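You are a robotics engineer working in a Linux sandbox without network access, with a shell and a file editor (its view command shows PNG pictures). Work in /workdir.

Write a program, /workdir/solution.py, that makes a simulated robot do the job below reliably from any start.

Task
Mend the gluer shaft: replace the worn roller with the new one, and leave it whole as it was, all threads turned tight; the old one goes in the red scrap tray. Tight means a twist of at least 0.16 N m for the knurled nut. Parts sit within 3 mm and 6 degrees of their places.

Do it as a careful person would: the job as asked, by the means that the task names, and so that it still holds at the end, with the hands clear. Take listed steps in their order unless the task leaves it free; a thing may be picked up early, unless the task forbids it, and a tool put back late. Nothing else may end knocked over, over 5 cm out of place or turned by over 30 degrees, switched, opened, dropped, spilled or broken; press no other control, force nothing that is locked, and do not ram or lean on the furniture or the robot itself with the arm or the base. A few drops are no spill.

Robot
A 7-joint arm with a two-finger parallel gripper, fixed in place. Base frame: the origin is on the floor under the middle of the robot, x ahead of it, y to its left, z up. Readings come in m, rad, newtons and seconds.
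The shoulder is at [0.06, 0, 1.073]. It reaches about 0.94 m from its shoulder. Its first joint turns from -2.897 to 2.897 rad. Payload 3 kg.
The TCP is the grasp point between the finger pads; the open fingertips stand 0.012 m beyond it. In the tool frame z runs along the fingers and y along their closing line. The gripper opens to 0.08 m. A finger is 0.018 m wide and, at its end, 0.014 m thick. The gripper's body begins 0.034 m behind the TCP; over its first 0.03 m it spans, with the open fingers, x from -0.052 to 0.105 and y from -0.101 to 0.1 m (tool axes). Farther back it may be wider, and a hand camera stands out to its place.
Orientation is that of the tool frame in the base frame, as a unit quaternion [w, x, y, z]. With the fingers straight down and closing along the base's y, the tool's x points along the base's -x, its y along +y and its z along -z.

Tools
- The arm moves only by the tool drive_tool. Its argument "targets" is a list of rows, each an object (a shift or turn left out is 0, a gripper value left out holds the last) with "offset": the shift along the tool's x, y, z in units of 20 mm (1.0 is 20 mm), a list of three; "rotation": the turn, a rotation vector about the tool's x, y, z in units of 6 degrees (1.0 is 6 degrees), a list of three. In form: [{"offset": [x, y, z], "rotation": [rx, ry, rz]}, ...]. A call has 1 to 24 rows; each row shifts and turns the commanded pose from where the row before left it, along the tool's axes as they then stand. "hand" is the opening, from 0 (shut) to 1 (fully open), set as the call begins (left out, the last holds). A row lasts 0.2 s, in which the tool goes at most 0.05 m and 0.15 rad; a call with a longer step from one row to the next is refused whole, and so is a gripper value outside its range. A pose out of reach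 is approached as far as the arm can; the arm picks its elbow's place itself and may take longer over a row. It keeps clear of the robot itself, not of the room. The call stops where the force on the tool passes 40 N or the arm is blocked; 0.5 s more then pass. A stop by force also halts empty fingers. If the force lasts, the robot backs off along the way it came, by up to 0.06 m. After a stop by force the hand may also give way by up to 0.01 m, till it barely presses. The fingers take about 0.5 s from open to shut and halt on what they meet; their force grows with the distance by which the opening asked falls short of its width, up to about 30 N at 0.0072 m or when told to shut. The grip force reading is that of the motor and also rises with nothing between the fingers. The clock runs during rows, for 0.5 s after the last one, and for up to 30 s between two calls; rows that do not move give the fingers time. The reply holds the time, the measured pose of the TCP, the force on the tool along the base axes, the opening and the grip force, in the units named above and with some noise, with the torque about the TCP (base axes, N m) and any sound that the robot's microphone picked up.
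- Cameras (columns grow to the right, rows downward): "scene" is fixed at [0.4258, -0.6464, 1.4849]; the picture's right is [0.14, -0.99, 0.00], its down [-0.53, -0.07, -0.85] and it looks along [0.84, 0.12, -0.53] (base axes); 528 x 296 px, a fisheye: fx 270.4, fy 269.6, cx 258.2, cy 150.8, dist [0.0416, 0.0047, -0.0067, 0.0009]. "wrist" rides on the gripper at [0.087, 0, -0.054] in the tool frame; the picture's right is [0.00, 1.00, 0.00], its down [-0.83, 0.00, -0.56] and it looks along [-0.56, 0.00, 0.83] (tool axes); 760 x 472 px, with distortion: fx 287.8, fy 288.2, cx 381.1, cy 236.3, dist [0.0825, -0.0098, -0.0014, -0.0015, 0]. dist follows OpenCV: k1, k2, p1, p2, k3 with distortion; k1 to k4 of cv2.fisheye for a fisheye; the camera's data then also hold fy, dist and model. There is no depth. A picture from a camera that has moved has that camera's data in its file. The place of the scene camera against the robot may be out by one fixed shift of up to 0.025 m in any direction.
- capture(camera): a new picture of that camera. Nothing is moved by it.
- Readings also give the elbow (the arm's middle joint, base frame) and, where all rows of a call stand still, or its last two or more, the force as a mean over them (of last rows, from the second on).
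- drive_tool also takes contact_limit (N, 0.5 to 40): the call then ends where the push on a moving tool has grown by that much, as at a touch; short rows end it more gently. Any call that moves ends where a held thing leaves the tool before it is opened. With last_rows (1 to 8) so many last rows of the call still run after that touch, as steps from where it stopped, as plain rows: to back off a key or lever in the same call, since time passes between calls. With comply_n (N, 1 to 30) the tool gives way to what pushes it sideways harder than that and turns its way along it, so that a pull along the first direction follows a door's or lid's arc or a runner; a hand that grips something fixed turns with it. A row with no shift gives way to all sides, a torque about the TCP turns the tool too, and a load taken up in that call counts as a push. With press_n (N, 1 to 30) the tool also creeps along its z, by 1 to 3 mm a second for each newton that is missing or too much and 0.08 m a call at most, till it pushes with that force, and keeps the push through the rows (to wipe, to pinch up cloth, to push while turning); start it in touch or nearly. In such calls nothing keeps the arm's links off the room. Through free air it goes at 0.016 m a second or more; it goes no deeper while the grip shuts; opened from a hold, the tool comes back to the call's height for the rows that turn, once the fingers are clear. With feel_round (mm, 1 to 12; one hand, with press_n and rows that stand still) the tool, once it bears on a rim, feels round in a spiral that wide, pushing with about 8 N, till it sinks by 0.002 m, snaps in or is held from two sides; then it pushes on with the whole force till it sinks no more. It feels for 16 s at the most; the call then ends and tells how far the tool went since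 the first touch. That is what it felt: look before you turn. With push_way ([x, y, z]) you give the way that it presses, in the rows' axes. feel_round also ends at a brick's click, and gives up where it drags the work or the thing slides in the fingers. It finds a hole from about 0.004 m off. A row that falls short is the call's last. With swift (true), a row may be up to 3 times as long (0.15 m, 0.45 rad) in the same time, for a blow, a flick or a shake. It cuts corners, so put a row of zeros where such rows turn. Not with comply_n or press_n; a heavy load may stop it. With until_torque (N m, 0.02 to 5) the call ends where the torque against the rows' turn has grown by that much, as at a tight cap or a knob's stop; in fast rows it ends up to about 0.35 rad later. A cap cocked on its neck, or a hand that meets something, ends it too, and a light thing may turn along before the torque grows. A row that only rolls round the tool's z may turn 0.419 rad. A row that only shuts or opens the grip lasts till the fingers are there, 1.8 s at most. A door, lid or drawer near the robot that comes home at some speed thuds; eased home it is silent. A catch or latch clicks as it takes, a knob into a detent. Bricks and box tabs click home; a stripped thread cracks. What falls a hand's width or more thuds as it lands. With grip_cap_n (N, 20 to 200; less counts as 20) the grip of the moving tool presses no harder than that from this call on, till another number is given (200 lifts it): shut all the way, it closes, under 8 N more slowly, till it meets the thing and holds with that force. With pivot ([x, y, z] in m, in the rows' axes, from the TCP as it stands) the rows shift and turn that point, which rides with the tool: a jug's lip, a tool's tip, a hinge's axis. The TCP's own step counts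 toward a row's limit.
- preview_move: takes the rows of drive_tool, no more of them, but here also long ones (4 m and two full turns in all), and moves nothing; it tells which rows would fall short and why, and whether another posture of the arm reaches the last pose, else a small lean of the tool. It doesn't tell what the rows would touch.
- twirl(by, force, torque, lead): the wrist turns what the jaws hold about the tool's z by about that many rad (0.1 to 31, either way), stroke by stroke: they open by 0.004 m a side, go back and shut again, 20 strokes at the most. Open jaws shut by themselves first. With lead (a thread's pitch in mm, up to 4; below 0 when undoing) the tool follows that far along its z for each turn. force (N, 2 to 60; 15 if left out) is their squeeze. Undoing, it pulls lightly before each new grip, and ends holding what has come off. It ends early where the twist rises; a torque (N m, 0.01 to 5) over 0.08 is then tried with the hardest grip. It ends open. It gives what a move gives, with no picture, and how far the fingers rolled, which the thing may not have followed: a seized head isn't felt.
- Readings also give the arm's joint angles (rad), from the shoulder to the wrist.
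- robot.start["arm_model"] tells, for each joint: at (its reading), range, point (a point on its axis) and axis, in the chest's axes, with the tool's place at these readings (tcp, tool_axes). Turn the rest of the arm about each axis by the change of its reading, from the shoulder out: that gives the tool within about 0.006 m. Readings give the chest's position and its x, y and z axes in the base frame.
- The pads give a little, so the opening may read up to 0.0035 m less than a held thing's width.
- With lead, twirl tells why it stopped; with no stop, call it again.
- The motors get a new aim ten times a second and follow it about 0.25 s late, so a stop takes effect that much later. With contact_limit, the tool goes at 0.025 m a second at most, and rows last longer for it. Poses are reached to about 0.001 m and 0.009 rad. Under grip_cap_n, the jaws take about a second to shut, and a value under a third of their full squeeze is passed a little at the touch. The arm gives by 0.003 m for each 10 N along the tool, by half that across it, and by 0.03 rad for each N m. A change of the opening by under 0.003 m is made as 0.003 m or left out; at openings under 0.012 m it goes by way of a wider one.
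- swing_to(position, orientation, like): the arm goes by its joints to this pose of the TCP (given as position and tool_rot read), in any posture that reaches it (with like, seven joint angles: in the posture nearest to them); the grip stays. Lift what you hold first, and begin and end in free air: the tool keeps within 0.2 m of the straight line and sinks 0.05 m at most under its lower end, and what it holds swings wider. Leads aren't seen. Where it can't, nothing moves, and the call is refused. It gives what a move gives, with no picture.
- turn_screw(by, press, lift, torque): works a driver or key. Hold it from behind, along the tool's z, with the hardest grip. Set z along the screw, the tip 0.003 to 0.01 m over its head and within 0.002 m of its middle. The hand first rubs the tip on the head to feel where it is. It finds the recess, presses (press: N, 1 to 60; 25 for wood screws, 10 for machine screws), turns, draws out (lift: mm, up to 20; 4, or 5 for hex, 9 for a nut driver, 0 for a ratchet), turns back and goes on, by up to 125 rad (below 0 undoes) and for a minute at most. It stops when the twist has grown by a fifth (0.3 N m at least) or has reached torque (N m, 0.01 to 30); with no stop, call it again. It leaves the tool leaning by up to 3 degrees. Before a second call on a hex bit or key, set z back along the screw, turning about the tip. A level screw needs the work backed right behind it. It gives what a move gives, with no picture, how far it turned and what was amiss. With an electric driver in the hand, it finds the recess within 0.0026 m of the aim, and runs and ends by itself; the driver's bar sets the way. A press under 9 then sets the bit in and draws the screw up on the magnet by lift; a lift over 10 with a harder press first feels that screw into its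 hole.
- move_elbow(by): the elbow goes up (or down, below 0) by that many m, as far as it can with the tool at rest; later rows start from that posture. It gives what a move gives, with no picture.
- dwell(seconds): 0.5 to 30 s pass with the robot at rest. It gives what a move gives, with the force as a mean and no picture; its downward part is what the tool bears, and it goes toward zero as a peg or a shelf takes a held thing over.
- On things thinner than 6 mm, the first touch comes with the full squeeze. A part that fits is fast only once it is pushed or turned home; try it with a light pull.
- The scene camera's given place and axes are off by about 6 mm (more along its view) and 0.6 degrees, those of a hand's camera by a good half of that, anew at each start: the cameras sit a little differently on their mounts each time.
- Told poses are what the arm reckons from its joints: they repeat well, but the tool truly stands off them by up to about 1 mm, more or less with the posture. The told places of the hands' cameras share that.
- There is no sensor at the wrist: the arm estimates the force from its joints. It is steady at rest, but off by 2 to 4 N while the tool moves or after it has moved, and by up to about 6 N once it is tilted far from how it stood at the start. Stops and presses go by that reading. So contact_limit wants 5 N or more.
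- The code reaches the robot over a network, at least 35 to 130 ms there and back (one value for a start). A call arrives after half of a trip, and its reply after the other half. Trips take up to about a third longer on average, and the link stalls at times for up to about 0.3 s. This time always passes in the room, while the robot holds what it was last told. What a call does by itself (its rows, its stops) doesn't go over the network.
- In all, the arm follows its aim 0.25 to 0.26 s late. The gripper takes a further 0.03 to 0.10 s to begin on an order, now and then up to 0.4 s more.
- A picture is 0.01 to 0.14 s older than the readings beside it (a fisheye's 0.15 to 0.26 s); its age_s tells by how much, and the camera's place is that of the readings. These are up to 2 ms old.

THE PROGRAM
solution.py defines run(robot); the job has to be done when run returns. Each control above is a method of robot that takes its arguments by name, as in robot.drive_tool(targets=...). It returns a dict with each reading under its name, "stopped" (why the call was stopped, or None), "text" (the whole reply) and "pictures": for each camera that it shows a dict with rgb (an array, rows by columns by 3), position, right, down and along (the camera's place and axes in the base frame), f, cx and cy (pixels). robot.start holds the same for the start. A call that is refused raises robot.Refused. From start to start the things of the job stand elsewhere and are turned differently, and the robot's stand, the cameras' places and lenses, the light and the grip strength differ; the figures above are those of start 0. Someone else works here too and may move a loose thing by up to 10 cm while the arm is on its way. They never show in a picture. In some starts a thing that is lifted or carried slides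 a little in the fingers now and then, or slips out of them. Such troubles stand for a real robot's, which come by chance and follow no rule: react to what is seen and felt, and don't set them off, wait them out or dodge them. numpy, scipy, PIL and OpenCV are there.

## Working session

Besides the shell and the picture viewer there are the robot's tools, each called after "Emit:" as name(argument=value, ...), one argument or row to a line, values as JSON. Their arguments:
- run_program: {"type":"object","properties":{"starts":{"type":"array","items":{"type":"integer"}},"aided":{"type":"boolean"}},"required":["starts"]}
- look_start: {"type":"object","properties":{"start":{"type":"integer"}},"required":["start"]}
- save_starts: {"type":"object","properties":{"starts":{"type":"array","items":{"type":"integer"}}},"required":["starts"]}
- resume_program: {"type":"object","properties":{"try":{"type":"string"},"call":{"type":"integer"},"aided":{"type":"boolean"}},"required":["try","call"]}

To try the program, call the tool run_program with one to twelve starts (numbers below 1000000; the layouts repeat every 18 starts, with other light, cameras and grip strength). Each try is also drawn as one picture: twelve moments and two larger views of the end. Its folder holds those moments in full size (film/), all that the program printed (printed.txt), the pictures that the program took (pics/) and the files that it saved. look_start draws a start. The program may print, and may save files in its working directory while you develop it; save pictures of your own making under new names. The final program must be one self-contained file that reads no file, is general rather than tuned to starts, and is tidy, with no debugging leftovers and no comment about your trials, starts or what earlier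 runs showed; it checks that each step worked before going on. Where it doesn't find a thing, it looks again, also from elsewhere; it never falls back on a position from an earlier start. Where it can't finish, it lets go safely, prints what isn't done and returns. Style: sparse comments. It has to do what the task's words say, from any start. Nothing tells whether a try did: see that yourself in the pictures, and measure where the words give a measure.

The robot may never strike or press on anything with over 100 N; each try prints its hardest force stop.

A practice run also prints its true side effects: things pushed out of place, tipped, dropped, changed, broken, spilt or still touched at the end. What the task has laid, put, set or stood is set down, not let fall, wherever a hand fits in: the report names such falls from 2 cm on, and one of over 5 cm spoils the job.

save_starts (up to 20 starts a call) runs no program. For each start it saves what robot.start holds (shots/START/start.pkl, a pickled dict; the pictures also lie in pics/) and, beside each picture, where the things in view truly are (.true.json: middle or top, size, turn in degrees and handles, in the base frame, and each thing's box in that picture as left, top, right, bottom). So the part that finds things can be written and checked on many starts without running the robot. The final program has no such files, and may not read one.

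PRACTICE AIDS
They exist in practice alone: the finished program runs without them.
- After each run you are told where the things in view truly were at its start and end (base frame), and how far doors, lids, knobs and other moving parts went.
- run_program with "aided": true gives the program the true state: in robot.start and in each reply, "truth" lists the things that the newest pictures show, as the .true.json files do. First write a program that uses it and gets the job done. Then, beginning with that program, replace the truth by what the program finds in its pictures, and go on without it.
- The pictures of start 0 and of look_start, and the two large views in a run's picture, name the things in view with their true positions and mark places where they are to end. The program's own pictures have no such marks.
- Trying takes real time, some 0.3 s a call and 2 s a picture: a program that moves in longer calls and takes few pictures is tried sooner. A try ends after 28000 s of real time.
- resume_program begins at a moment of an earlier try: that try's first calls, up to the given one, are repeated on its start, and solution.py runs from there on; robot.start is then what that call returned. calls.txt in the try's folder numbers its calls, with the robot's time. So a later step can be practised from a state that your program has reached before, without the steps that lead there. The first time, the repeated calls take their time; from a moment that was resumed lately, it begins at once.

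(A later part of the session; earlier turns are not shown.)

```bash
cd /workdir; ls; wc -l src/*.py; cat build.sh; cat src/a_head.py src/c_arm.py
```

```text
build.sh
dev
pics
runs
shots
solution.py
src
src_bak_016
src_bak_036
start0
   67 src/a_head.py
  372 src/b_vision.py
  189 src/c_arm.py
  107 src/d_bench.py
  616 src/e_job.py
   71 src/z_debug.py
   20 src/z_exp.py
   31 src/z_lay.py
    7 src/z_lay2.py
    7 src/z_resume_nut.py
 1487 total
#!/bin/bash
cd /workdir
python - "$@" <<'P'
import sys
parts=['a_head','b_vision','c_arm','d_bench','e_job']+sys.argv[1:]
open('solution.py','w').write('\n\n\n'.join(open(f'src/{p}.py').read().strip('\n') for p in parts)+'\n')
P
python -c "import ast;ast.parse(open('/workdir/solution.py').read())" && wc -l solution.py
"""Replace the worn roller on the gluer shaft, using the wrist camera and touch."""
from collections import namedtuple
from itertools import product

import cv2
import numpy as np
from scipy.optimize import least_squares
from scipy.spatial.transform import Rotation

TURN = 2 * np.pi
UP = np.array([0.0, 0.0, 1.0])

# Colours are (log red/green, log blue/green), measured against the bench's wood.
WOOD, PALE, RED, BLUE = (0.0, 0.0), (-0.14, 0.17), (0.63, 0.15), (-0.55, 0.55)

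# face: radius of the flat, bright top; seat: height of the part's foot over the bench when on the shaft;
# rise: how far over its middle it is gripped.
Part = namedtuple('Part', 'name radius height bore face hexed colour seat rise')
NUT = Part('knurled nut', 0.020, 0.014, 0.00625, 0.0197, False, (0.08, -0.69), 0.127, 0.006)
SLEEVE = Part('spacer sleeve', 0.016, 0.026, 0.0101, 0.0161, False, PALE, 0.100, 0.004)
WORN = Part('worn roller', 0.028, 0.022, 0.0087, 0.0191, True, (0.20, -0.06), 0.078, 0.0058)
NEW = Part('new roller', 0.028, 0.022, 0.0087, 0.0191, True, (0.33, -0.26), 0.078, 0.011)
PARTS = NUT, SLEEVE, WORN, NEW
PLATE, TRAY = (0.055, 0.050, 0.008), (0.065, 0.050, 0.025)  # half length, half width, height
SHAFT_TIP, HEXAGON_TOP, PITCH = 0.145, 0.1235, 0.00175


def heading(angle):
    return np.stack([np.cos(angle), np.sin(angle), np.zeros_like(angle)], -1)


def wrap(angle, period=TURN):
    return (angle + period / 2) % period - period / 2


def at_height(point, z):
    return np.array([point[0], point[1], z])


def apart(a, b):
    return np.linalg.norm((a - b)[..., :2], axis=-1)


def turned(vector):
    return Rotation.from_rotvec(vector).as_matrix()


def circle(centre, radius, count=36):
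    return centre + radius * heading(np.arange(count) * TURN / count)


def hand_boxes(opening):
    """Low and high corners of the boxes that make up the hand, in tool axes; the fingers come first."""
    w = opening / 2
    boxes = []
    for x, y, z0, z1 in (0.009, 0.015, -0.012, 0.012), (0.011, 0.022, -0.02, -0.012), (0.011, 0.028, -0.034, -0.02):
        boxes += [[(-x, w, z0), (x, w + y, z1)], [(-x, -w - y, z0), (x, -w, z1)]]
    boxes += [[(-0.022, -0.102, -0.1), (0.022, 0.102, -0.034)], [(-0.052, -0.022, -0.094), (0, 0.022, -0.056)],
              [(0, -0.022, -0.1), (0.107, 0.022, -0.038)], [(-0.046, -0.09, -0.16), (0.046, 0.09, -0.1)],
              [(-0.07, -0.07, -0.29), (0.07, 0.07, -0.16)]]
    return np.array(boxes)


def corners(box):
    return np.array(list(product(*box.T)))


# ---------------------------------------------------------------- moving

SHOULDER = np.array([0.06, 0.0, 1.073])
LEAST_TURN, MOST_TURN = -1.7, 3.3  # the wrist's range: the hand's yaw less the arm's bearing
ROLL, GENTLE = 0.4, 0.002  # rows for turning about the fingers, and for closing in on a touch

# yaw: the way that the camera looks; lean: how far the fingers point back under the camera.
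Pose = namedtuple('Pose', 'point yaw lean', defaults=[0.0])


class Mishap(Exception):
    """A step went wrong and may be tried again."""


class Dropped(Mishap):
    """A part has left the fingers."""


class Stuck(Exception):
    """The job can't go on."""


def bearing(point):
    return np.arctan2(point[1] - SHOULDER[1], point[0] - SHOULDER[0])


def at_radius(point, low, high):
    return at_height(SHOULDER, point[2]) + np.clip(apart(point, SHOULDER), low, high) * heading(bearing(point))


def tool_axes(yaw, lean):
    return np.array([-heading(yaw), heading(yaw + TURN / 4), -UP]).T @ turned([0, lean, 0])


def raised(pose, z):
    return pose._replace(point=at_height(pose.point, max(z, pose.point[2])))


def between(start, goal, count):
    return [Pose(*(a + (b - a) * k / count for a, b in zip(start, goal))) for k in range(1, count + 1)]


def spare_reach(pose):
    along = tool_axes(pose.yaw, pose.lean)[:, 2]
    wrist = pose.point - 0.207 * along - SHOULDER
    return 0.712 - np.hypot(np.linalg.norm(np.cross(wrist, along)) - 0.088, wrist @ along)


def clearance(pose, opening, obstacles):
    local = (obstacles - pose.point) @ tool_axes(pose.yaw, pose.lean)
    boxes = hand_boxes(opening)[:, None]
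    outside = np.maximum(np.maximum(boxes[:, :, 0] - local, local - boxes[:, :, 1]), 0)
    return np.sqrt((outside ** 2).sum(2).min())


class Arm:
    """Keeps track of the commanded pose, which the robot's rows start from, and of what is held."""

    def __init__(self, robot):
        self.robot, self.state, self.held = robot, robot.start, None
        self.pose = Pose(self.point, bearing(self.point) - self.state['joint angles'][6])
        self.sync()

    @property
    def point(self):
        return np.array(self.state['position'], float)

    @property
    def axes(self):
        return Rotation.from_quat(np.roll(self.state['tool_rot'], -1)).as_matrix()

    @property
    def twist(self):
        return self.state['torque'][2]

    def sync(self):
        self.aim = self.axes
        yaw = self.pose.yaw + wrap(np.arctan2(-self.aim[0, 1], self.aim[1, 1]) - self.pose.yaw)
        self.pose = Pose(self.point, yaw, np.arctan2(self.aim[2, 0], -self.aim[2, 2]))

    def holds(self, part):
        return abs(self.state['grip_width'] + 0.001 - 2 * part.radius) < 0.004

    def call(self, control, **arguments):
        self.state = control(**arguments)
        left = 'left the tool' in (self.state['stopped'] or '')
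        if self.held and (left or self.state['grip_width'] < 2 * self.held.radius - 0.012):
            self.sync()
            part, self.held = self.held, None
            raise Dropped(f'the {part.name} slipped out of the fingers')

    def rows(self, poses):
        point, axes, rows = self.pose.point, self.aim, []
        for pose in poses:
            new = tool_axes(pose.yaw, pose.lean)
            rows.append({'offset': ((pose.point - point) @ axes / 0.02).tolist(),
                         'rotation': (Rotation.from_matrix(axes.T @ new).as_rotvec() / np.radians(6)).tolist()})
            point, axes = pose.point, new
        return rows

    def reaches(self, poses):
        path = [pose for leg in zip([self.pose] + poses, poses) for pose in between(*leg, 4)]
        return 'short' not in self.robot.preview_move(targets=self.rows(path))['text']

    def go(self, goal, step=0.04, turn=0.14, **options):
        """Move in a straight line; False if it was stopped on the way."""
        start = self.pose
        swing = np.hypot(goal.yaw - start.yaw, goal.lean - start.lean)
        count = int(np.ceil(max(1, np.linalg.norm(goal.point - start.point) / step, swing / turn)))
        path = between(start, goal, count)
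        while path:
            batch, path = path[:24], path[24:]
            self.call(self.robot.drive_tool, targets=self.rows(batch), **options)
            self.pose, self.aim = batch[-1], tool_axes(*batch[-1][1:])
            if self.state['stopped']:
                self.sync()
                return False
        error = Rotation.from_matrix(self.aim.T @ self.axes).magnitude()
        arrived = np.linalg.norm(self.point - goal.point) < 0.008 and error < 0.05
        if not arrived:
            self.sync()
        return arrived

    def move(self, goal, **options):
        """Move through free air. Half of the error that is left goes into the next move, so that none builds up."""
        if not self.go(goal, **options) and (self.state['stopped'] or not self.go(goal, **options)):
            raise Mishap('the arm was held up on its way')
        self.pose = self.pose._replace(point=(self.pose.point + self.point) / 2)
        self.aim = self.aim @ turned(Rotation.from_matrix(self.aim.T @ self.axes).as_rotvec() / 2)

    def feel(self, goal, force):
        """Move gently up or down. Gives how far short of the goal a touch ended the move."""
        return 0.0 if self.go(goal, step=GENTLE, contact_limit=force) else abs(self.point[2] - goal.point[2])

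    def is_at(self, pose):
        return np.linalg.norm(self.point - pose.point) < 0.0015 and np.allclose(self.pose[1:], pose[1:], atol=0.01)

    def rest(self, rows=1, **options):
        self.call(self.robot.drive_tool, targets=[{'offset': [0, 0, 0]}] * rows, **options)

    def press(self, force, **options):
        self.rest(5, press_n=force, **options)
        self.sync()

    def open(self, opening):
        self.held = None
        self.rest(hand=min(1.0, opening / 0.08))

    def shut_on(self, part, force=200):
        self.rest(hand=0.0, grip_cap_n=force)
        if not self.holds(part):
            self.open(2 * part.radius + 0.012)
            raise Mishap(f'the fingers missed the {part.name}')

    def swing(self, point, axes, joints):
        """Go by the joints, into the posture nearest to the given one; False if there is no way."""
        try:
            self.call(self.robot.swing_to, position=point.tolist(), like=[float(angle) for angle in joints],
                      orientation=np.roll(Rotation.from_matrix(axes).as_quat(), 1).tolist())
        except self.robot.Refused:
            return False
        self.pose = Pose(point, bearing(point) - joints[6])
        if self.state['stopped']:
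            self.sync()
            raise Mishap('the arm was held up on its way')
        return True

    def square(self, pose):
        """Swing to an upright pose in the plain, elbow-up posture, in which poses repeat best."""
        joints, side, axes = self.state['joint angles'], bearing(pose.point), tool_axes(pose.yaw, 0.0)
        if not self.swing(pose.point, axes, [side, joints[1], 0, joints[3], 0, joints[5], side - pose.yaw]):
            return False
        self.aim = axes
        return True

    def unhook(self):
        """Get out from behind the post on the robot's stand: back off, stretch upright and come down in front."""
        model = {name: np.array(value) for name, value in self.robot.start['arm_model'].items()}
        start, side = self.state['joint angles'], np.sign(bearing(self.point))
        back = start[0] + 0.6 * side
        route = [start, [back, *start[1:]], [back, 0, 3.2 * side - back, 0.4, 0, 1.2, 0],
                 [side, 0, 0, 0.4, 0, 1.2, 0], [side, -0.3, 0, 2.2, 0, 1.25, 0]]
        for joints in np.vstack([np.linspace(*leg, 4)[1:] for leg in zip(route, route[1:])]):
            point, axes = model['tcp'], model['tool_axes'].T
            for k in reversed(range(7)):
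                turn = turned((joints[k] - model['at'][k]) * model['axis'][k])
                point, axes = model['point'][k] + turn @ (point - model['point'][k]), turn @ axes
            self.swing(point + self.state['chest position'], axes, joints)
        self.sync()
```

```bash
cd /workdir; cat src/e_job.py
```

```text
# ---------------------------------------------------------------- the job

LEANS = 0.0, 0.2, 0.35, -0.2, 0.5, 0.73, -0.35, 0.9, -0.5, 1.0
DEEP_LEAN = 0.73  # lets the hand's body pass the shaft's tip while the fingers hold the seated roller
STEEP_LEAN = 0.9
SWEEP = MOST_TURN - LEAST_TURN
THREAD_START = 0.0105  # the nut's height over its seat where the thread lets go of it

# offset: from the TCP to the part's top, and twist: the turn of its hexagon, both as at yaw 0.
Hold = namedtuple('Hold', 'offset twist lean tilt')


class Job:
    def __init__(self, robot):
        self.robot, self.arm = robot, Arm(robot)
        self.wood, self.mount = None, np.zeros(6)
        self.bench = self.hold = self.carried = None
        self.todo = [('find the shaft', self.survey), ('take off the nut', lambda: self.set_aside(NUT)),
                     ('take off the sleeve', lambda: self.set_aside(SLEEVE)), ('scrap the worn roller', self.scrap),
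                     ('fit the new roller', lambda: self.refit(NEW)), ('put back the sleeve', lambda: self.refit(SLEEVE)),
                     ('put back the nut', lambda: self.refit(NUT)), ('tighten the nut', self.tighten),
                     ('see that the worn roller is in the tray', self.check_tray)]

    def mend(self):
        while self.todo:
            step = self.todo[0][1]
            try:
                self.persist(step)
            except Stuck:
                # Once the worn roller is off the shaft, it can wait for the last step.
                if step != self.scrap or WORN in self.bench.fitted or self.arm.held:
                    raise
            del self.todo[0]

    def persist(self, step):
        for attempt in range(10):
            try:
                if attempt:
                    self.recover()
                return step()
            except Mishap as mishap:
                trouble = mishap
                print(f'Trying again: {mishap}.')
        raise Stuck(trouble)

    def recover(self):
        """Back away, and see whether a part that has slipped is on the shaft."""
        arm, part = self.arm, self.carried
        at_shaft = part and apart(arm.point, self.bench.foot) < 0.03
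        if not arm.held or at_shaft and not self.draw_off():
            arm.rest(8)
            arm.open(arm.state['grip_width'] + 0.008)
        if self.bench:
            self.rise()
        if part and not arm.held:
            if at_shaft and self.gap(part) is not None:
                self.bench.fitted.append(part)
            self.carried = None

    def finish(self):
        """Set down what is held and lift the hand clear."""
        try:
            if self.arm.held:
                self.park()
        except (Mishap, self.robot.Refused):
            if self.arm.held:
                self.arm.feel(self.arm.pose._replace(point=at_height(self.arm.point, self.bench.z)), 6)
        self.arm.open(self.arm.state['grip_width'] + 0.008)
        if self.bench:
            self.arm.go(raised(self.arm.pose, self.transit + 0.03))

    # ------------------------------------------------------------ looking

    def look(self):
        return View(self.robot.capture(camera='wrist')['pictures']['wrist'], self.wood, self.mount)

    def look_past_fingers(self, view=None):
        view = view or self.look()
        for box in hand_boxes(self.arm.state['grip_width'])[:6]:
            view.hide(self.arm.point + corners(box) @ self.arm.axes.T)
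        return view

    def scan(self, lost=None):
        """Take a picture; note how the held part sits and where the loose things are."""
        view, part = self.look(), self.arm.held
        if part:
            to_base = turned(self.arm.pose.yaw * UP)
            face = self.hold.tilt < 1 and find_held(view, part, self.arm.point + to_base @ self.hold.offset)
            if face:
                self.hold = Hold((face.top - self.arm.point) @ to_base, face.yaw - self.arm.pose.yaw, self.hold.lean,
                                 np.linalg.norm(face.tilt))
            view.hide(cylinder(self.arm.point + to_base @ self.hold.offset, part.radius, -part.height, 0))
        return self.bench.scan(self.look_past_fingers(view), part, lost)

    def survey(self):
        arm, first = self.arm, np.clip(bearing(np.array(self.robot.start['position'])), -1.4, 1.4)
        arm.open(0.08)
        for side in sorted(first + np.arange(-6, 7) * 0.45, key=lambda side: abs(side - 0.9 * first)):
            if abs(side) > 1.9:
                continue
            lookout = Pose(SHOULDER + 0.45 * heading(side) + 0.08 * UP, side)
            if not arm.square(lookout):
                if abs(bearing(arm.point)) > 1.7 and not arm.reaches([lookout]):
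                    arm.unhook()
                arm.go(lookout)
            self.wood = None
            views = [self.look_past_fingers()]
            self.wood, foot = views[0].wood, find_stand(views[0])
            if foot is not None:
                arm.move(Pose(foot - 0.12 * heading(bearing(foot)) + 0.38 * UP, bearing(foot), 0.25))
                views.append(self.look_past_fingers())
                foot = find_stand(views[1])
            if foot is not None:
                break
        else:
            raise Stuck('the shaft is nowhere to be seen')

        over = Pose(foot + (SHAFT_TIP + 0.055) * UP, bearing(foot))
        arm.move(over)
        arm.square(over)
        for turn in -1.55, 1.55, 3.1, 0:
            arm.move(over._replace(yaw=over.yaw + turn), turn=ROLL)
            views.append(self.look_past_fingers())
        foot, yaw, _, share = calibrate(views[2:], foot, plate_yaw(views[2:], foot), 0.01)
        if share > 0.4:
            foot, yaw, mount, share = calibrate(views[2:], self.touch_tip(foot), yaw, 0.0002)
        if share < 0.45:
            raise Mishap('the stand is not as it should look')
        self.mount = mount
        for view in views:
            view.remount(mount)
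        self.bench = Bench(Place(foot, yaw), find_card(views[:2], foot), views)
        self.transit, self.lowest = foot[2] + SHAFT_TIP + 0.045, foot[2] + SHAFT_TIP - 0.032
        for view in views:
            self.bench.scan(view)

    def touch_tip(self, foot):
        """Feel for the shaft's tip with shut fingers; gives the foot at its true height."""
        arm, tip = self.arm, Pose(foot + (SHAFT_TIP + 0.012) * UP, bearing(foot))
        arm.move(raised(tip, tip.point[2] + 0.025), hand=0.0)
        heights = []
        while len(heights) < 2 or abs(heights[-1] - heights[-2]) > 0.001:
            if len(heights) > 4 or arm.feel(tip._replace(point=tip.point - 0.02 * UP), 6) < 0.002:
                raise Mishap("the shaft's tip could not be felt")
            heights.append(arm.point[2])
            arm.move(tip._replace(point=at_height(tip.point, heights[-1] + 0.008)))
        arm.move(raised(tip, heights[-1] + 0.033), hand=1.0)
        return at_height(foot, heights[-1] - 0.012 - SHAFT_TIP)

    def search(self, thing, near):
        """Look from one place after another until a loose part or the tray is seen."""
        bench, side = self.bench, bearing(self.bench.foot)
        if self.arm.held:
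            self.park()
        self.rise()
        self.arm.open(0.08)
        areas = [bench.foot + 0.22 * heading(side + turn) for turn in (3.14, 1.3, -1.3)] + [bench.foot]
        for area, turn in [(near, turn) for turn in (0, 1.6, 3.1)] + [(area, turn) for turn in (0, 1.6) for area in areas]:
            point = at_radius(at_height(area - 0.06 * heading(bearing(area) + turn), bench.z + 0.25), 0.4, 0.75)
            if self.travel(Pose(point, bearing(point) + turn)):
                if thing in self.scan(thing) and (not bench.lies(thing) or self.look_down_on(thing)):
                    return
        raise Stuck(f'the {"tray" if thing is TRAY else thing.name} is nowhere to be seen')

    def look_down_on(self, part):
        """Make sure, from straight above, of a part that seems to lie on its side."""
        near = self.bench.loose.pop(part).top
        for yaw in bearing(near) + np.array([0, 1.6, 3.1]):
            if self.travel(Pose(at_height(near + 0.05 * heading(yaw), self.transit), yaw)) and part in self.scan(part):
                return True
        return False

    def gap(self, part):
        """How far over its seat a part sits on the shaft; None if it isn't there."""
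        for turn in 0, 0, 1.6:
            if apart(self.arm.point, self.bench.foot) < 0.01 and abs(self.arm.pose.lean) < 0.1:
                gap = find_on_shaft(self.look(), part, self.bench.foot)
                if gap is not None:
                    return gap
            self.over_shaft(turn, opening=0.08)
        return find_on_shaft(self.look(), part, self.bench.foot)

    # ------------------------------------------------------------ getting about

    def rise(self):
        if self.arm.point[2] < self.transit - 0.003:
            self.arm.move(raised(self.arm.pose, self.transit), step=0.03)

    def travel(self, goal):
        """Go over everything to a pose at or above goal; False if there is no way."""
        self.rise()
        start, over, obstacles = self.arm.pose, raised(goal, self.transit), self.bench.obstacles()
        if self.arm.is_at(over):
            return self.arm.reaches([goal])
        routes = [[over]]
        for z in self.transit, self.transit + 0.1:
            routes.append([raised(pose._replace(point=at_radius(pose.point, 0.45, 0.6)), z) for pose in (start, over)] + [over])

        def margins(poses):
            return np.min([(clearance(pose, 0.08, obstacles), spare_reach(pose)) for pose in poses], 0)

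        least = np.minimum(margins([start, over]) - 0.002, 0.012)
        for route in routes:
            path = [pose for leg in zip([start] + route, route) for pose in between(*leg, 12)]
            if all(margins(path) >= least) and self.arm.reaches(route + [goal]):
                for pose in route:
                    self.arm.move(pose)
                return True
        return False

    def over_shaft(self, turn=0.0, opening=None):
        pose = Pose(at_height(self.bench.foot, self.transit), bearing(self.bench.foot) + turn)
        if not self.arm.is_at(pose):
            if not self.travel(pose):
                raise Mishap('there is no way to the shaft')
            if abs(turn) < 0.6:
                self.arm.square(pose)
        if opening and abs(self.arm.state['grip_width'] - opening) > 0.003:
            self.arm.open(opening)

    def options(self, part, top, lean, stack=True):
        """Poses and openings with which the hand fits round a part whose top is there, the best first."""
        obstacles = self.bench.obstacles(part, stack)
        obstacles = obstacles[obstacles[:, 2] > self.bench.level(top)]
        obstacles = obstacles[np.argsort(np.linalg.norm(obstacles - top - 0.05 * UP, axis=1))[:900]]
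        swept = np.vstack([obstacles - z * UP for z in (0, 0.025, 0.06, 0.11)])
        turns = np.linspace(LEAST_TURN + 0.1, MOST_TURN - 0.05, 28)
        if self.bench.lies(part):
            turns = wrap(self.bench.loose[part].yaw - bearing(top), TURN / 2) + np.array([0, TURN / 2])
        options = []
        for turn, slack in product(turns[turns < MOST_TURN], (0.02, 0.008)):
            pose = self.pose_at(part, top, bearing(top) + turn, lean)
            opening = min(0.08, 2 * part.radius + slack)
            body = np.vstack([corners(box) for box in hand_boxes(opening)[6:]]) @ tool_axes(pose.yaw, lean)[2]
            spare = min(spare_reach(pose), spare_reach(raised(pose, self.transit)))
            if spare < 0 or pose.point[2] + body.min() < self.bench.z + 0.005:
                continue
            room = clearance(pose, opening, swept)
            if room > 0.002:
                usual = 2.35 if lean > 0.4 else 0.0
                cost = 0.15 * abs(turn - usual) - 60 * min(room, 0.02) - 20 * min(spare, 0.025) - 15 * slack
                options.append((cost, pose, opening))
        return [option[1:] for option in sorted(options, key=lambda option: option[0])]

    def pose_at(self, part, top, yaw, lean):
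        """The pose that grips a part whose top is there, or that brings the held one there."""
        if self.arm.held is part:
            return Pose(top - turned(yaw * UP) @ self.hold.offset, yaw, lean)
        point = top - part.height / 2 * UP - part.rise * tool_axes(yaw, lean)[:, 2]
        tips = 0.012 * np.cos(lean) + 0.009 * abs(np.sin(lean)) + 0.0006
        return raised(Pose(point, yaw, lean), top[2] - part.height + tips)

    def approach(self, part, top, leans, stack=True):
        """Travel to above the best of the options, and give it."""
        for lean in leans:
            for pose, opening in self.options(part, top, lean, stack)[:8]:
                if self.travel(pose):
                    return pose, opening
        return None, None

    # ------------------------------------------------------------ picking up and setting down

    def grip(self, part, pose, top, hexagon=0.0):
        if self.arm.feel(pose, 8) > 0.004:
            raise Mishap(f'the hand met something on its way to the {part.name}')
        self.arm.shut_on(part)
        self.arm.held = self.carried = part
        self.hold = Hold((top - pose.point) @ turned(pose.yaw * UP), hexagon - pose.yaw, pose.lean, 0.0)
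        self.bench.loose.pop(part, None)
        if part in self.bench.fitted:
            self.bench.fitted.remove(part)

    def top_of(self, part):
        top = self.bench.loose[part].top
        if self.bench.lies(part):
            return top - (part.rise - 0.007) * UP
        level = self.bench.level(top) + part.height
        return top if top[2] > level + 0.005 else at_height(top, level)

    def pick(self, part, leans):
        """Lift a part off the bench, with one of these leans if the hand fits so."""
        arm, bench = self.arm, self.bench
        top = bench.loose[part].top if part in bench.loose else arm.point
        for attempt in range(8):
            if part not in bench.loose or bench.lies(part):
                self.search(part, top)
            top, lying = self.top_of(part), bench.lies(part)
            pose, opening = self.approach(part, top, sorted(LEANS, key=lambda lean: not lying and lean not in leans))
            if pose is None:
                del bench.loose[part]
                raise Mishap(f'the hand does not fit round the {part.name}')
            for z, allowed in (self.transit, 0.008), (pose.point[2] + 0.04, 0.004):
                arm.move(raised(self.pose_at(part, top, pose.yaw, pose.lean), z), hand=opening / 0.08)
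                # Some leans hide the part from the camera; after a few tries the search's find has to do.
                if not lying and part not in self.scan() and attempt < 3:
                    del bench.loose[part]
                if part not in bench.loose or apart(self.top_of(part), top) > allowed:
                    break
                top = self.top_of(part)
            else:
                self.grip(part, self.pose_at(part, top, pose.yaw, pose.lean), top, bench.loose[part].yaw)
                overhang = 0.031 + part.radius - apart(top, bench.foot)
                if overhang > 0:
                    away = at_height(top - bench.foot, 0.0) / apart(top, bench.foot)
                    arm.move(arm.pose._replace(point=arm.point + overhang * away + 0.003 * UP), step=0.005)
                self.rise()
                if not lying:
                    return
                top = self.tip_over()
        raise Mishap(f'the {part.name} could not be picked up')

    def fetch(self, part, leans):
        """Get a part into the hand, upright and with one of these leans; it is gripped anew if need be."""
        for _ in range(3):
            if self.arm.held is part and self.hold.lean in leans and self.hold.tilt < 0.045:
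                return
            if self.arm.held:
                self.park()
            self.pick(part, leans)
        raise Mishap(f'the {part.name} could not be gripped the right way')

    def set_down(self, pose, opening, foot):
        arm, part = self.arm, self.arm.held
        top = foot + part.height * UP
        pose = self.pose_at(part, top - 0.0015 * UP, pose.yaw, pose.lean)
        arm.move(raised(pose, pose.point[2] + 0.035))
        if arm.feel(pose, 6) > 0.009:
            raise Mishap(f'something is in the way of the {part.name}')
        arm.open(opening)
        self.bench.loose[part], self.carried = Face(top, 0.0, np.zeros(3), 0.0), None
        self.rise()
        if part not in self.scan():
            self.search(part, top)

    def park(self):
        """Set the held part down on a free spot of the bench."""
        part = self.arm.held
        for spot in self.bench.free_spots()[:25]:
            if self.bench.room_at(spot) > 0.055:
                pose, opening = self.approach(part, spot + part.height * UP, [self.hold.lean])
                if pose is not None:
                    self.scan()
                    if self.bench.room_at(spot) > 0.045:
                        return self.set_down(pose, opening, spot)
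        raise Mishap(f'there is no room for the {part.name}')

    def tip_over(self):
        """Set the held part down with the hand leaning so far that it settles on another face."""
        part = self.arm.held
        depth = part.radius * np.cos(STEEP_LEAN) + part.height / 2 * np.sin(STEEP_LEAN)
        self.hold = Hold(0.006 * tool_axes(0.0, STEEP_LEAN)[:, 2] + (part.height - depth) * UP, 0.0, STEEP_LEAN, np.inf)
        self.park()
        return self.bench.loose[part].top

    # ------------------------------------------------------------ taking apart

    def stroke(self, gap, start, angle, force=200):
        """Turn the nut once by the wrist, following its thread. Gives the gap that it should have now."""
        arm = self.arm
        arm.move(self.nut_pose(gap, start), turn=ROLL)
        arm.shut_on(NUT, force)
        gap = min(gap + angle * PITCH / TURN, THREAD_START)
        arm.go(self.nut_pose(gap, start + angle), turn=ROLL)
        arm.open(0.052)
        return gap

    def nut_pose(self, gap, turn):
        foot = self.bench.foot
        return Pose(foot + (NUT.seat + NUT.height / 2 + 0.003 + gap) * UP, bearing(foot) + turn)

    def reach_nut(self, gap):
        self.over_shaft(opening=0.056)
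        if self.arm.feel(self.nut_pose(gap, 0.0), 8) > 0.004:
            raise Mishap('the hand met something on its way to the nut')
        self.arm.move(self.nut_pose(gap, 0.0))

    def unscrew(self, gap):
        self.reach_nut(gap)
        for _ in range(int(np.ceil(max(THREAD_START + 0.0005 - gap, 0.001) / (SWEEP * PITCH / TURN)))):
            gap = self.stroke(gap, LEAST_TURN, SWEEP)
        self.arm.move(self.nut_pose(gap, 0.0), turn=ROLL)
        gap = self.gap(NUT)
        if gap is None or gap < THREAD_START - 0.0012:
            raise Mishap('the nut is still on its thread')
        return gap

    def take_off(self, part, gap):
        """Grip a part on the shaft and lift it clear."""
        arm, foot = self.arm, self.bench.foot
        top = foot + (part.seat + part.height + gap) * UP
        pose = self.pose_at(part, top, bearing(foot), 0.0)
        if pose.point[2] < self.lowest:
            self.over_shaft(opening=0.08)
            pose, _ = self.approach(part, top, [DEEP_LEAN], stack=False)
            if pose is None:
                raise Stuck(f'the hand does not fit round the {part.name}')
            arm.move(raised(pose, foot[2] + SHAFT_TIP))
        elif part is not NUT or arm.point[2] > self.transit - 0.01:
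            self.over_shaft(opening=0.08)
            arm.move(raised(pose, foot[2] + SHAFT_TIP + 0.02))
        self.lift_off(part, pose, top)

    def lift_off(self, part, pose, top):
        arm = self.arm
        self.grip(part, pose, top)
        if not self.draw_off():
            arm.feel(pose, 12)
            arm.open(2 * part.radius + 0.012)
            raise Mishap(f'the {part.name} does not come off the shaft')
        arm.move(raised(pose, self.transit))

    def draw_off(self):
        """Lift the held part gently until it is over the shaft's tip; False if it sticks."""
        arm = self.arm
        clear = self.bench.z + SHAFT_TIP + 0.003 + arm.held.height - self.hold.offset[2]
        return arm.point[2] > clear or arm.feel(raised(arm.pose, clear), 10 if arm.held is NUT else 28) < 0.002

    def free(self, part):
        """Take a part off the shaft if it is still there."""
        if part in self.bench.fitted:
            gap = self.gap(part)
            if gap is None:
                raise Mishap(f'the {part.name} is not to be seen on the shaft')
            self.take_off(part, self.unscrew(gap) if part is NUT else gap)

    def set_aside(self, part):
        self.free(part)
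        if not self.arm.held:
            self.search(part, self.arm.point)
            if not self.bench.in_tray(self.bench.loose[part].top):
                return
            self.pick(part, LEANS)
        self.park()

    def scrap(self):
        arm, bench = self.arm, self.bench
        if bench.tray is None:
            self.search(TRAY, bench.foot)
        self.free(WORN)
        for _ in range(6):
            foot = bench.tray.point + 0.004 * UP
            top = foot + WORN.height * UP
            pose, opening = self.approach(WORN, top, [self.hold.lean]) if arm.held else (None, None)
            if pose is None:
                if arm.held:
                    self.park()
                self.pick(WORN, [lean for lean in LEANS if self.options(WORN, top, lean)])
            elif not self.sees_tray(pose):
                self.search(TRAY, top)
            elif apart(bench.tray.point, top) < 0.006 and self.travel(pose):
                self.set_down(pose, opening, foot)
                if bench.in_tray(bench.loose[WORN].top):
                    return
        raise Mishap('the worn roller is not in the tray')

    def sees_tray(self, pose):
        """Look at the tray from over it. A leaning hand backs off for that, since its load hides what is under it."""
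        self.travel(pose._replace(point=pose.point + 0.17 * max(pose.lean, 0) * heading(pose.yaw)))
        return TRAY in self.scan()

    def check_tray(self):
        self.search(WORN, self.bench.tray.point)
        if not self.bench.in_tray(self.bench.loose[WORN].top):
            self.scrap()

    # ------------------------------------------------------------ putting together

    def thread_on(self, part):
        """Lower the held part over the shaft as far as the hand can follow it, and let go."""
        arm, foot = self.arm, self.bench.foot
        self.over_shaft()
        self.scan()
        if self.hold.tilt > 0.045:
            raise Mishap(f'the {part.name} has tilted in the fingers')
        yaw = bearing(foot)
        if part.hexed:
            yaw += wrap(self.bench.stand.yaw - self.hold.twist - yaw, TURN / 6)
            self.over_shaft(yaw - bearing(foot))
            self.scan()
            yaw += wrap(self.bench.stand.yaw - self.hold.twist - yaw, TURN / 6)

        def with_foot_at(height):
            return self.pose_at(part, foot + (height + part.height) * UP, yaw, 0.0)

        def slides_on(force, **options):
            arm.press(force, **options)
            return arm.point[2] < with_foot_at(rim - 0.004).point[2]

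        rim = SHAFT_TIP if part is NUT else HEXAGON_TOP
        arm.move(with_foot_at(SHAFT_TIP + 0.008))
        if arm.feel(with_foot_at(rim + 0.003), 8) > 0.003:
            raise Mishap(f"the {part.name} met the shaft's tip")
        for wiggle in 0, 0.07, -0.07:
            if wiggle:
                arm.go(with_foot_at(rim + 0.004)._replace(yaw=arm.pose.yaw))
                arm.go(with_foot_at(rim + 0.004)._replace(yaw=yaw + wiggle))
            if slides_on(6 if part is NUT else 10, comply_n=3) or slides_on(6, feel_round=3):
                break
        else:
            raise Mishap(f'the {part.name} does not slide onto the shaft')
        if part is not NUT:
            z = max(with_foot_at(part.seat - 0.002).point[2], self.lowest)
            arm.feel(Pose(at_height(arm.point, z), arm.pose.yaw), 12)
        arm.open(2 * part.radius + 0.016)
        self.bench.fitted.append(part)
        self.carried = None
        if part is not NUT:
            arm.move(raised(arm.pose, foot[2] + SHAFT_TIP + 0.015), hand=1.0)

    def push_home(self, part):
        """Press the roller down with the fingertips, one on each side of the shaft."""
        self.over_shaft(opening=0.032)
        self.arm.feel(Pose(at_height(self.bench.foot, self.lowest - 0.002), self.arm.pose.yaw), 20)
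        self.over_shaft(opening=0.08)

    def turn_nut_over(self, gap):
        """Take the nut off from the side, with level fingers, and tip it onto its other face."""
        foot, obstacles = self.bench.foot, self.bench.obstacles(stack=False)
        top = foot + (NUT.seat + NUT.height + gap) * UP
        poses = [self.pose_at(NUT, top, bearing(foot) + turn, -TURN / 4) for turn in (1.3, -1.3, 1.6, -1.6, 0.9, -0.9)]
        self.over_shaft(opening=0.06)
        for pose in poses:
            above = raised(pose, self.transit + 0.08)
            if clearance(pose, 0.06, obstacles) > 0.008 and self.travel(above) and self.arm.reaches([pose]):
                self.arm.move(raised(pose, foot[2] + SHAFT_TIP + 0.015))
                self.lift_off(NUT, pose, top)
                self.arm.move(above)
                return self.tip_over()
        raise Stuck('the nut cannot be turned over')

    def refit(self, part):
        if part not in self.bench.fitted:
            self.fetch(part, [0.0])
            self.thread_on(part)
        gap = self.gap(part)
        if gap is None:
            self.bench.fitted.remove(part)
            raise Mishap(f'the {part.name} is not on the shaft')
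        if gap > (THREAD_START + 0.003 if part is NUT else 0.0025):
            if part.hexed and gap < 0.016:
                self.push_home(part)
            else:
                self.take_off(part, gap)
            raise Mishap(f'the {part.name} has not gone home')
        if part is NUT and gap < THREAD_START / 2:
            self.turn_nut_over(gap)
            raise Mishap('the nut did not catch the thread that way up')

    def tighten(self):
        gap = self.gap(NUT)
        if gap is None:
            self.refit(NUT)
            gap = THREAD_START
        self.reach_nut(gap)
        for _ in range(10):
            # Whole strokes stop well short of the seat; the rest is done by feel.
            angle = 0.9 * gap * TURN / PITCH - 1.6
            if angle < 0.7:
                break
            count = int(np.ceil(angle / SWEEP))
            for _ in range(1 if gap > THREAD_START - 0.001 else count):
                gap = self.stroke(gap - 0.0003, MOST_TURN, -angle / count, 30) + 0.0003
            gap = self.gap(NUT)
            if gap is None:
                raise Mishap('the nut is not on the shaft')
            if self.arm.point[2] > self.transit - 0.01:
                self.reach_nut(gap)
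        else:
            raise Mishap('the nut does not run down its thread')
        twists = []
        for force in 30, 30, 200, 200:
            twists.append(self.snug(force))
            if twists[-1] > 0.35 or sum(twist > 0.2 for twist in twists) > 1:
                break
        else:
            raise Mishap('the nut does not come tight')
        gap = self.gap(NUT)
        if gap is None or gap > 0.0012:
            raise Mishap('the nut is not down on its seat')

    def snug(self, force):
        """Turn the nut on in small steps until it resists. Gives the twist that falls away on letting go."""
        arm = self.arm

        def turn_to(turn):
            arm.go(self.nut_pose(0.0, turn))
            return arm.twist

        turns = np.arange(MOST_TURN - 0.3, LEAST_TURN, -0.09)
        arm.move(self.nut_pose(0.0, turns[0]), turn=ROLL)
        idle = np.mean([turn_to(turn) for turn in turns[1:7]])
        arm.shut_on(NUT, force)
        twists = [0.0] * 3
        for turn in turns[7:]:
            twists.append(turn_to(turn) - idle)
            if twists[-1] > 0.45 or np.mean(twists[-4:]) > 0.28:
                break
        arm.rest(3)
        loaded = arm.twist
        arm.open(0.052)
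        arm.rest(3)
        return loaded - arm.twist


def run(robot):
    job = Job(robot)
    try:
        job.mend()
    except (Stuck, robot.Refused) as trouble:
        print(f'Stopped: {trouble}. Not done: {", ".join(name for name, _ in job.todo)}.')
    try:
        job.finish()
    except (Mishap, robot.Refused) as trouble:
        print(f'The hand is not clear: {trouble}.')
    if not job.todo:
        print('The new roller is on the shaft, the nut is tight and the worn roller is in the scrap tray.')
```

```bash
cd /workdir; cat src/d_bench.py; cat src/z_debug.py; cat dev/wristfit.py; cat dev/rep.sh
```

```text
# ---------------------------------------------------------------- the bench

CARD_HALF, CARD_HEIGHT, CARD_SLOPE = 0.26, 0.26, 0.32


def within(points, place, size, margin=0.0):
    local = (points - place.point) @ turned(place.yaw * UP)
    return (np.abs(local[..., 0]) < size[0] + margin) & (np.abs(local[..., 1]) < size[1] + margin)


def cylinder(foot, radius, low, high):
    return np.vstack([circle(foot + z * UP, radius, 24) for z in np.linspace(low, high, int((high - low) / 0.012) + 2)])


class Bench:
    """What is known of the things on the bench."""

    def __init__(self, stand, card, views):
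        self.stand, self.card, self.views = stand, card, views
        self.foot, self.z = stand.point, stand.point[2]
        self.tray = None
        self.fitted = [WORN, SLEEVE, NUT]
        self.loose = {}

    def stack(self):
        shaft = [cylinder(self.foot, 0.02, 0.01, 0.08), cylinder(self.foot, 0.028, 0.042, 0.064),
                 cylinder(self.foot, 0.01, 0.08, SHAFT_TIP)]
        return np.vstack(shaft + [cylinder(self.foot, p.radius, p.seat, p.seat + p.height) for p in self.fitted])

    def obstacles(self, but=None, stack=True):
        things = [box_sides(self.foot + PLATE[2] * UP, self.stand.yaw, np.array(PLATE) * k)[0] for k in (0.6, 0.8, 1)]
        things += [circle(self.foot + side * heading(self.stand.yaw) + 0.006 * UP, 0.011, 8) for side in (-0.066, 0.066)]
        things += [cylinder(face.top, p.radius, -p.height, 0) for p, face in self.loose.items() if p is not but]
        if stack:
            things.append(self.stack())
        if self.tray:
            things += [box_sides(self.tray.point + z * UP, self.tray.yaw, np.array(TRAY) - inset)[0]
                       for z, inset in ((0.012, 0.003), (TRAY[2], 0.003), (TRAY[2], 0))]
        if self.card:
            slope = UP + CARD_SLOPE * heading(self.card.yaw)
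            edge = self.card.point + np.outer(np.arange(-CARD_HALF, CARD_HALF, 0.015), heading(self.card.yaw + TURN / 4))
            things += [edge + z * slope - 0.003 * heading(self.card.yaw) for z in np.arange(0, CARD_HEIGHT, 0.02)]
        return np.vstack(things)

    def behind_card(self, points, margin=0.0):
        if not self.card:
            return np.zeros(points.shape[:-1], bool)
        return within(points, Place(self.card.point + 0.3 * heading(self.card.yaw), self.card.yaw), (0.3, CARD_HALF), margin)

    def in_tray(self, point):
        return self.tray is not None and within(point, self.tray, TRAY, -0.012)

    def level(self, point):
        """Height of what a part stands on at this point."""
        if within(point, self.stand, PLATE, 0.012):
            return self.z + 0.01
        return self.z + (0.004 if self.in_tray(point) else 0)

    def lies(self, part):
        return part in self.loose and np.linalg.norm(self.loose[part].tilt) > 1

    def scan(self, view, held=None, lost=None):
        """Note where the tray and the loose parts are. Gives those that are in the picture."""
        view.hide(self.stack())
        seen = set()
        tray = find_tray(view, self.z)
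        if tray and not self.behind_card(tray.point):
            self.tray = tray
            seen.add(TRAY)
        middle = view.on_level((view.lens['cx'], view.lens['cy']), self.z)
        for part in PARTS:
            if part is held or part in self.fitted:
                continue

            def possible(points):
                taken = [apart(points, face.top) < 0.02 for other, face in self.loose.items() if other is not part]
                return ~np.any(taken + [self.behind_card(points)], 0)

            def find(centre, half):
                standing = find_standing(view, part, centre, half, possible)
                return standing or part is lost and find_lying(view, part, centre[2], possible)

            face = find(middle, 0.08 + view.eye[2] - self.z)
            if face and self.level(face.top) > self.z:
                face = find(at_height(face.top, self.level(face.top)), 0.02) or face
            if face:
                self.loose[part] = face
                seen.add(part)
        return seen

    def bare(self, point):
        """Whether the first pictures showed nothing but wood round a point."""
        rings = np.array([circle(point, radius, 18) for radius in (0.02, 0.05, 0.08)])
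        samples = [view.sample(rings) for view in self.views]
        wood = [(like(tones, WOOD, 0.1) > 0.5) & (np.abs(tones[..., 0]) < 0.6) & clear for tones, clear in samples]
        return np.any(wood, 0).mean() > 0.95

    def room_at(self, point):
        room = [apart(point, self.foot) - 0.07] + [apart(point, face.top) - p.radius for p, face in self.loose.items()]
        return min(room + ([apart(point, self.tray.point) - 0.085] if self.tray else []))

    def free_spots(self):
        """Places to set a part down, the best first."""
        spots = [spot for radius in np.arange(0.15, 0.31, 0.03) for spot in circle(self.foot, radius, 30)
                 if 0.4 < apart(spot, SHOULDER) < 0.7 and self.room_at(spot) > 0.055
                 and not self.behind_card(spot, 0.12) and self.bare(spot)]
        return sorted(spots, key=lambda spot: apart(spot, self.foot) - 3 * min(self.room_at(spot), 0.1))
# ---------------------------------------------------------------- development shim
import pickle as _pk, sys as _sys, time as _time, traceback as _tb
_LOG = open('log.txt', 'w', buffering=1); _say = print
np.set_printoptions(precision=4, suppress=True, linewidth=220)
_TN = {NUT: 'knurled nut', SLEEVE: 'long spacer sleeve', WORN: 'worn roller', NEW: 'new roller'}
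def _log(*a): _say(*a, file=_LOG)
def print(*a): _log('>>>', *a); _say(*a)
_T = {}; _J = []
def _stack():
    f = _sys._getframe(2); n = []
    while f:
        if f.f_code.co_name not in ('call', 'go', 'move', '<lambda>', 'mend', 'persist', 'run', '_run', 'inner', '<listcomp>', '<genexpr>') and f.f_code.co_filename == _stack.__code__.co_filename: n.append(f.f_code.co_name)
        f = f.f_back
    return '.'.join(n[::-1])
class _Spy:
    def __init__(self, robot): self.r = robot; self.start = robot.start; self.Refused = robot.Refused; self.last = robot.start; self.n = 0; self.c = 0
    def __getattr__(self, name):
        def inner(**kw):
            where = _stack()
            try: r = getattr(self.r, name)(**kw)
            except self.Refused as e: _log('REFUSED', name, where, e); raise
            self.c += 1
            for t in r.get('truth', []): _T[t['name']] = t
            if name == 'capture':
                self.n += 1; d = dict(r); d['last'] = {k: v for k, v in self.last.items() if k != 'pictures'}
                if _J: d['job'] = dict(wood=_J[0].wood, mount=_J[0].mount, held=_J[0].arm.held and _J[0].arm.held.name, foot=_J[0].bench and _J[0].bench.foot)
                if _SAVE: _pk.dump(d, open(f'{self.n:02d}_{where.split(".")[0]}.pkl', 'wb'))
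                _log(f'#{self.c} SHOT {self.n} {where}')
            elif name == 'preview_move':
                if 'short' in r['text']: _log(f'#{self.c} preview', where, r['text'][:150])
            else:
                self.last = r
                extra = [l for l in r['text'].split('\n') if 'sound' in l or 'out of reach' in l or 'thud' in l or 'crack' in l]
                o = {k: v for k, v in kw.items() if k not in ('targets', 'position', 'orientation', 'like')}
                _log(f"#{self.c} {r['time']} {where} n={len(kw.get('targets', []))} {o or ''} p={r['position']} F={r['ft_force']} Tz={r['torque'][2]} w={r['grip_width']} g={r['grip_force']} q3={r['joint angles'][2]}", r['stopped'] and 'STOP ' + r['stopped'][:70] or '', extra or '')
            return r
        return inner
_SAVE = True
def _wrap(name, show):
    f = globals()[name]
    def inner(*a, **k):
        t = _time.process_time(); r = f(*a, **k); s = show(r, *a)
        if s: _log('     ', name, s, f'({_time.process_time() - t:.1f}s)')
        return r
    globals()[name] = inner
def _err(face, part):
    t = _T.get(_TN[part])
    if not t: return ''
    return f"err {((face.top - t['centre'] - part.height / 2 * UP) * 1000).round(1)} yaw {np.degrees(wrap(face.yaw - np.radians(t['yaw']), TURN / 6)) * part.hexed:.1f} truetilt {t['tilt']}"
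_wrap('find_standing', lambda r, v, p, *a: r and f'{p.name} {r.top} share {r.share:.2f} {_err(r, p)}')
_wrap('find_lying', lambda r, v, p, *a: r and f'{p.name} {r.top} axis {r.yaw:.2f} share {r.share:.2f} {_err(r, p)}')
_wrap('find_held', lambda r, v, p, *a: f'{p.name} ' + (f'{r.top} tilt {np.degrees(r.tilt[:2]).round(1)} share {r.share:.2f} {_err(r, p)}' if r else 'NONE'))
_wrap('find_on_shaft', lambda r, v, p, f: f"{p.name} gap {r if r is None else round(r * 1000, 2)} true {_T.get(_TN[p], {}).get('centre')} {_T.get(_TN[p], {}).get('yaw')}")
_wrap('find_tray', lambda r, *a: r and f"{r.point} {np.degrees(r.yaw):.1f} true {_T.get('scrap tray', {}).get('centre')}")
_wrap('find_stand', lambda r, *a: f'{r}')
_wrap('find_card', lambda r, *a: f'{r}')
_wrap('calibrate', lambda r, *a: f"{r} true {_T.get('belt roller', {}).get('centre')}")
_approach = Job.approach
def _ap(self, part, top, leans, stack=True):
    p, o = _approach(self, part, top, leans, stack)
    _log('      approach', part.name, top, p and f'turn {p.yaw - bearing(top):.2f} lean {p.lean} open {o} room {clearance(p, o, self.bench.obstacles(part, stack)):.4f} spare {spare_reach(p):.3f}')
    return p, o
Job.approach = _ap
_init = Job.__init__
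def _in(self, robot): _init(self, robot); _J.append(self)
Job.__init__ = _in
_run = run
def run(robot):
    try: _run(_Spy(robot))
    except Exception: _log(_tb.format_exc()); raise
    _log('cpu', _time.process_time())
import pickle,glob,sys,numpy as np,re
sys.path.insert(0,'/workdir')
from solution import *
np.set_printoptions(precision=3,suppress=True,linewidth=200)
import builtins; print=builtins.print
model={k:np.array(v) for k,v in pickle.load(open('shots/0/start.pkl','rb'))['arm_model'].items()}
def fk(q):
    pts=list(model['point'])+[model['tcp']]; ax=list(model['axis'])
    for k in range(7):
        R=turned((q[k]-model['at'][k])*ax[k]); c=pts[k].copy()
        for j in range(k+1,8):
            pts[j]=c+R@(pts[j]-c)
            if j<7: ax[j]=R@ax[j]
    return np.array(pts)+[0,0,1.073],np.array(ax)
def unit(v): return v/np.linalg.norm(v)
def est(pose):
    along=tool_axes(pose.yaw,pose.lean)[:,2]
    hub=pose.point-0.207*along
    span=np.linalg.norm(hub-SHOULDER)
    pitch=np.arcsin((SHOULDER-hub)[2]/span)+np.arccos(min(1,(span**2+0.09)/(0.9*span)))
    back=np.sin(pitch)*UP-np.cos(pitch)*heading(bearing(hub))
    side=unit(np.cross(along,back))
    return hub+0.088*np.cross(side,along),side,back,back@along
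if __name__=='__main__':
  seen=set();rows=[]
  for f in sorted(glob.glob('runs/0[123]*/*.pkl')):
    d=pickle.load(open(f,'rb')).get('last')
    if not d or 'joint angles' not in d: continue
    ax=Rotation.from_quat(np.roll(d['tool_rot'],-1)).as_matrix()
    pose=Pose(np.array(d['position']),np.arctan2(-ax[0,1],ax[1,1]),np.arctan2(ax[2,0],-ax[2,2]))
    key=(round(pose.lean,1),round(wrap(pose.yaw-bearing(pose.point))/.4),round(apart(pose.point,SHOULDER)/.15))
    if key in seen: continue
    seen.add(key)
    P,A=fk(d['joint angles']); W,side,back,c=est(pose)
    rows.append((key,f'{key} q5,6 {d["joint angles"][4:6]} c {c:.2f} dW {np.linalg.norm(W-P[5]):.3f} side.ax6 {side@A[5]:.2f} back.ax5 {-back@A[4]:.2f}'))
  for k,r in sorted(rows): 
    if abs(k[0])>0.1 or k[1]%4==0: print(r)
#!/bin/bash
# compact report of runs
for d in "$@"; do
  echo "== $d calls $(grep -c '^#' $d/log.txt) held-NONE $(grep -c 'find_held.*NONE' $d/log.txt) feelround $(grep -c feel_round $d/log.txt) reach $(grep -c 'out of reach' $d/log.txt) snugs $(grep 'snug.shut_on' $d/log.txt | wc -l) gaps $(grep 'find_on_shaft' $d/log.txt | tail -1 | awk '{print $5}')"
  grep -B1 "Trying again\|Stopped\|not clear" $d/log.txt | grep -v "^--" | sed -E 's/ F=.*(STOP|$)/ /' | cut -c1-130
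  grep -h "crack\|Traceback" $d/log.txt | cut -c1-200
done
```

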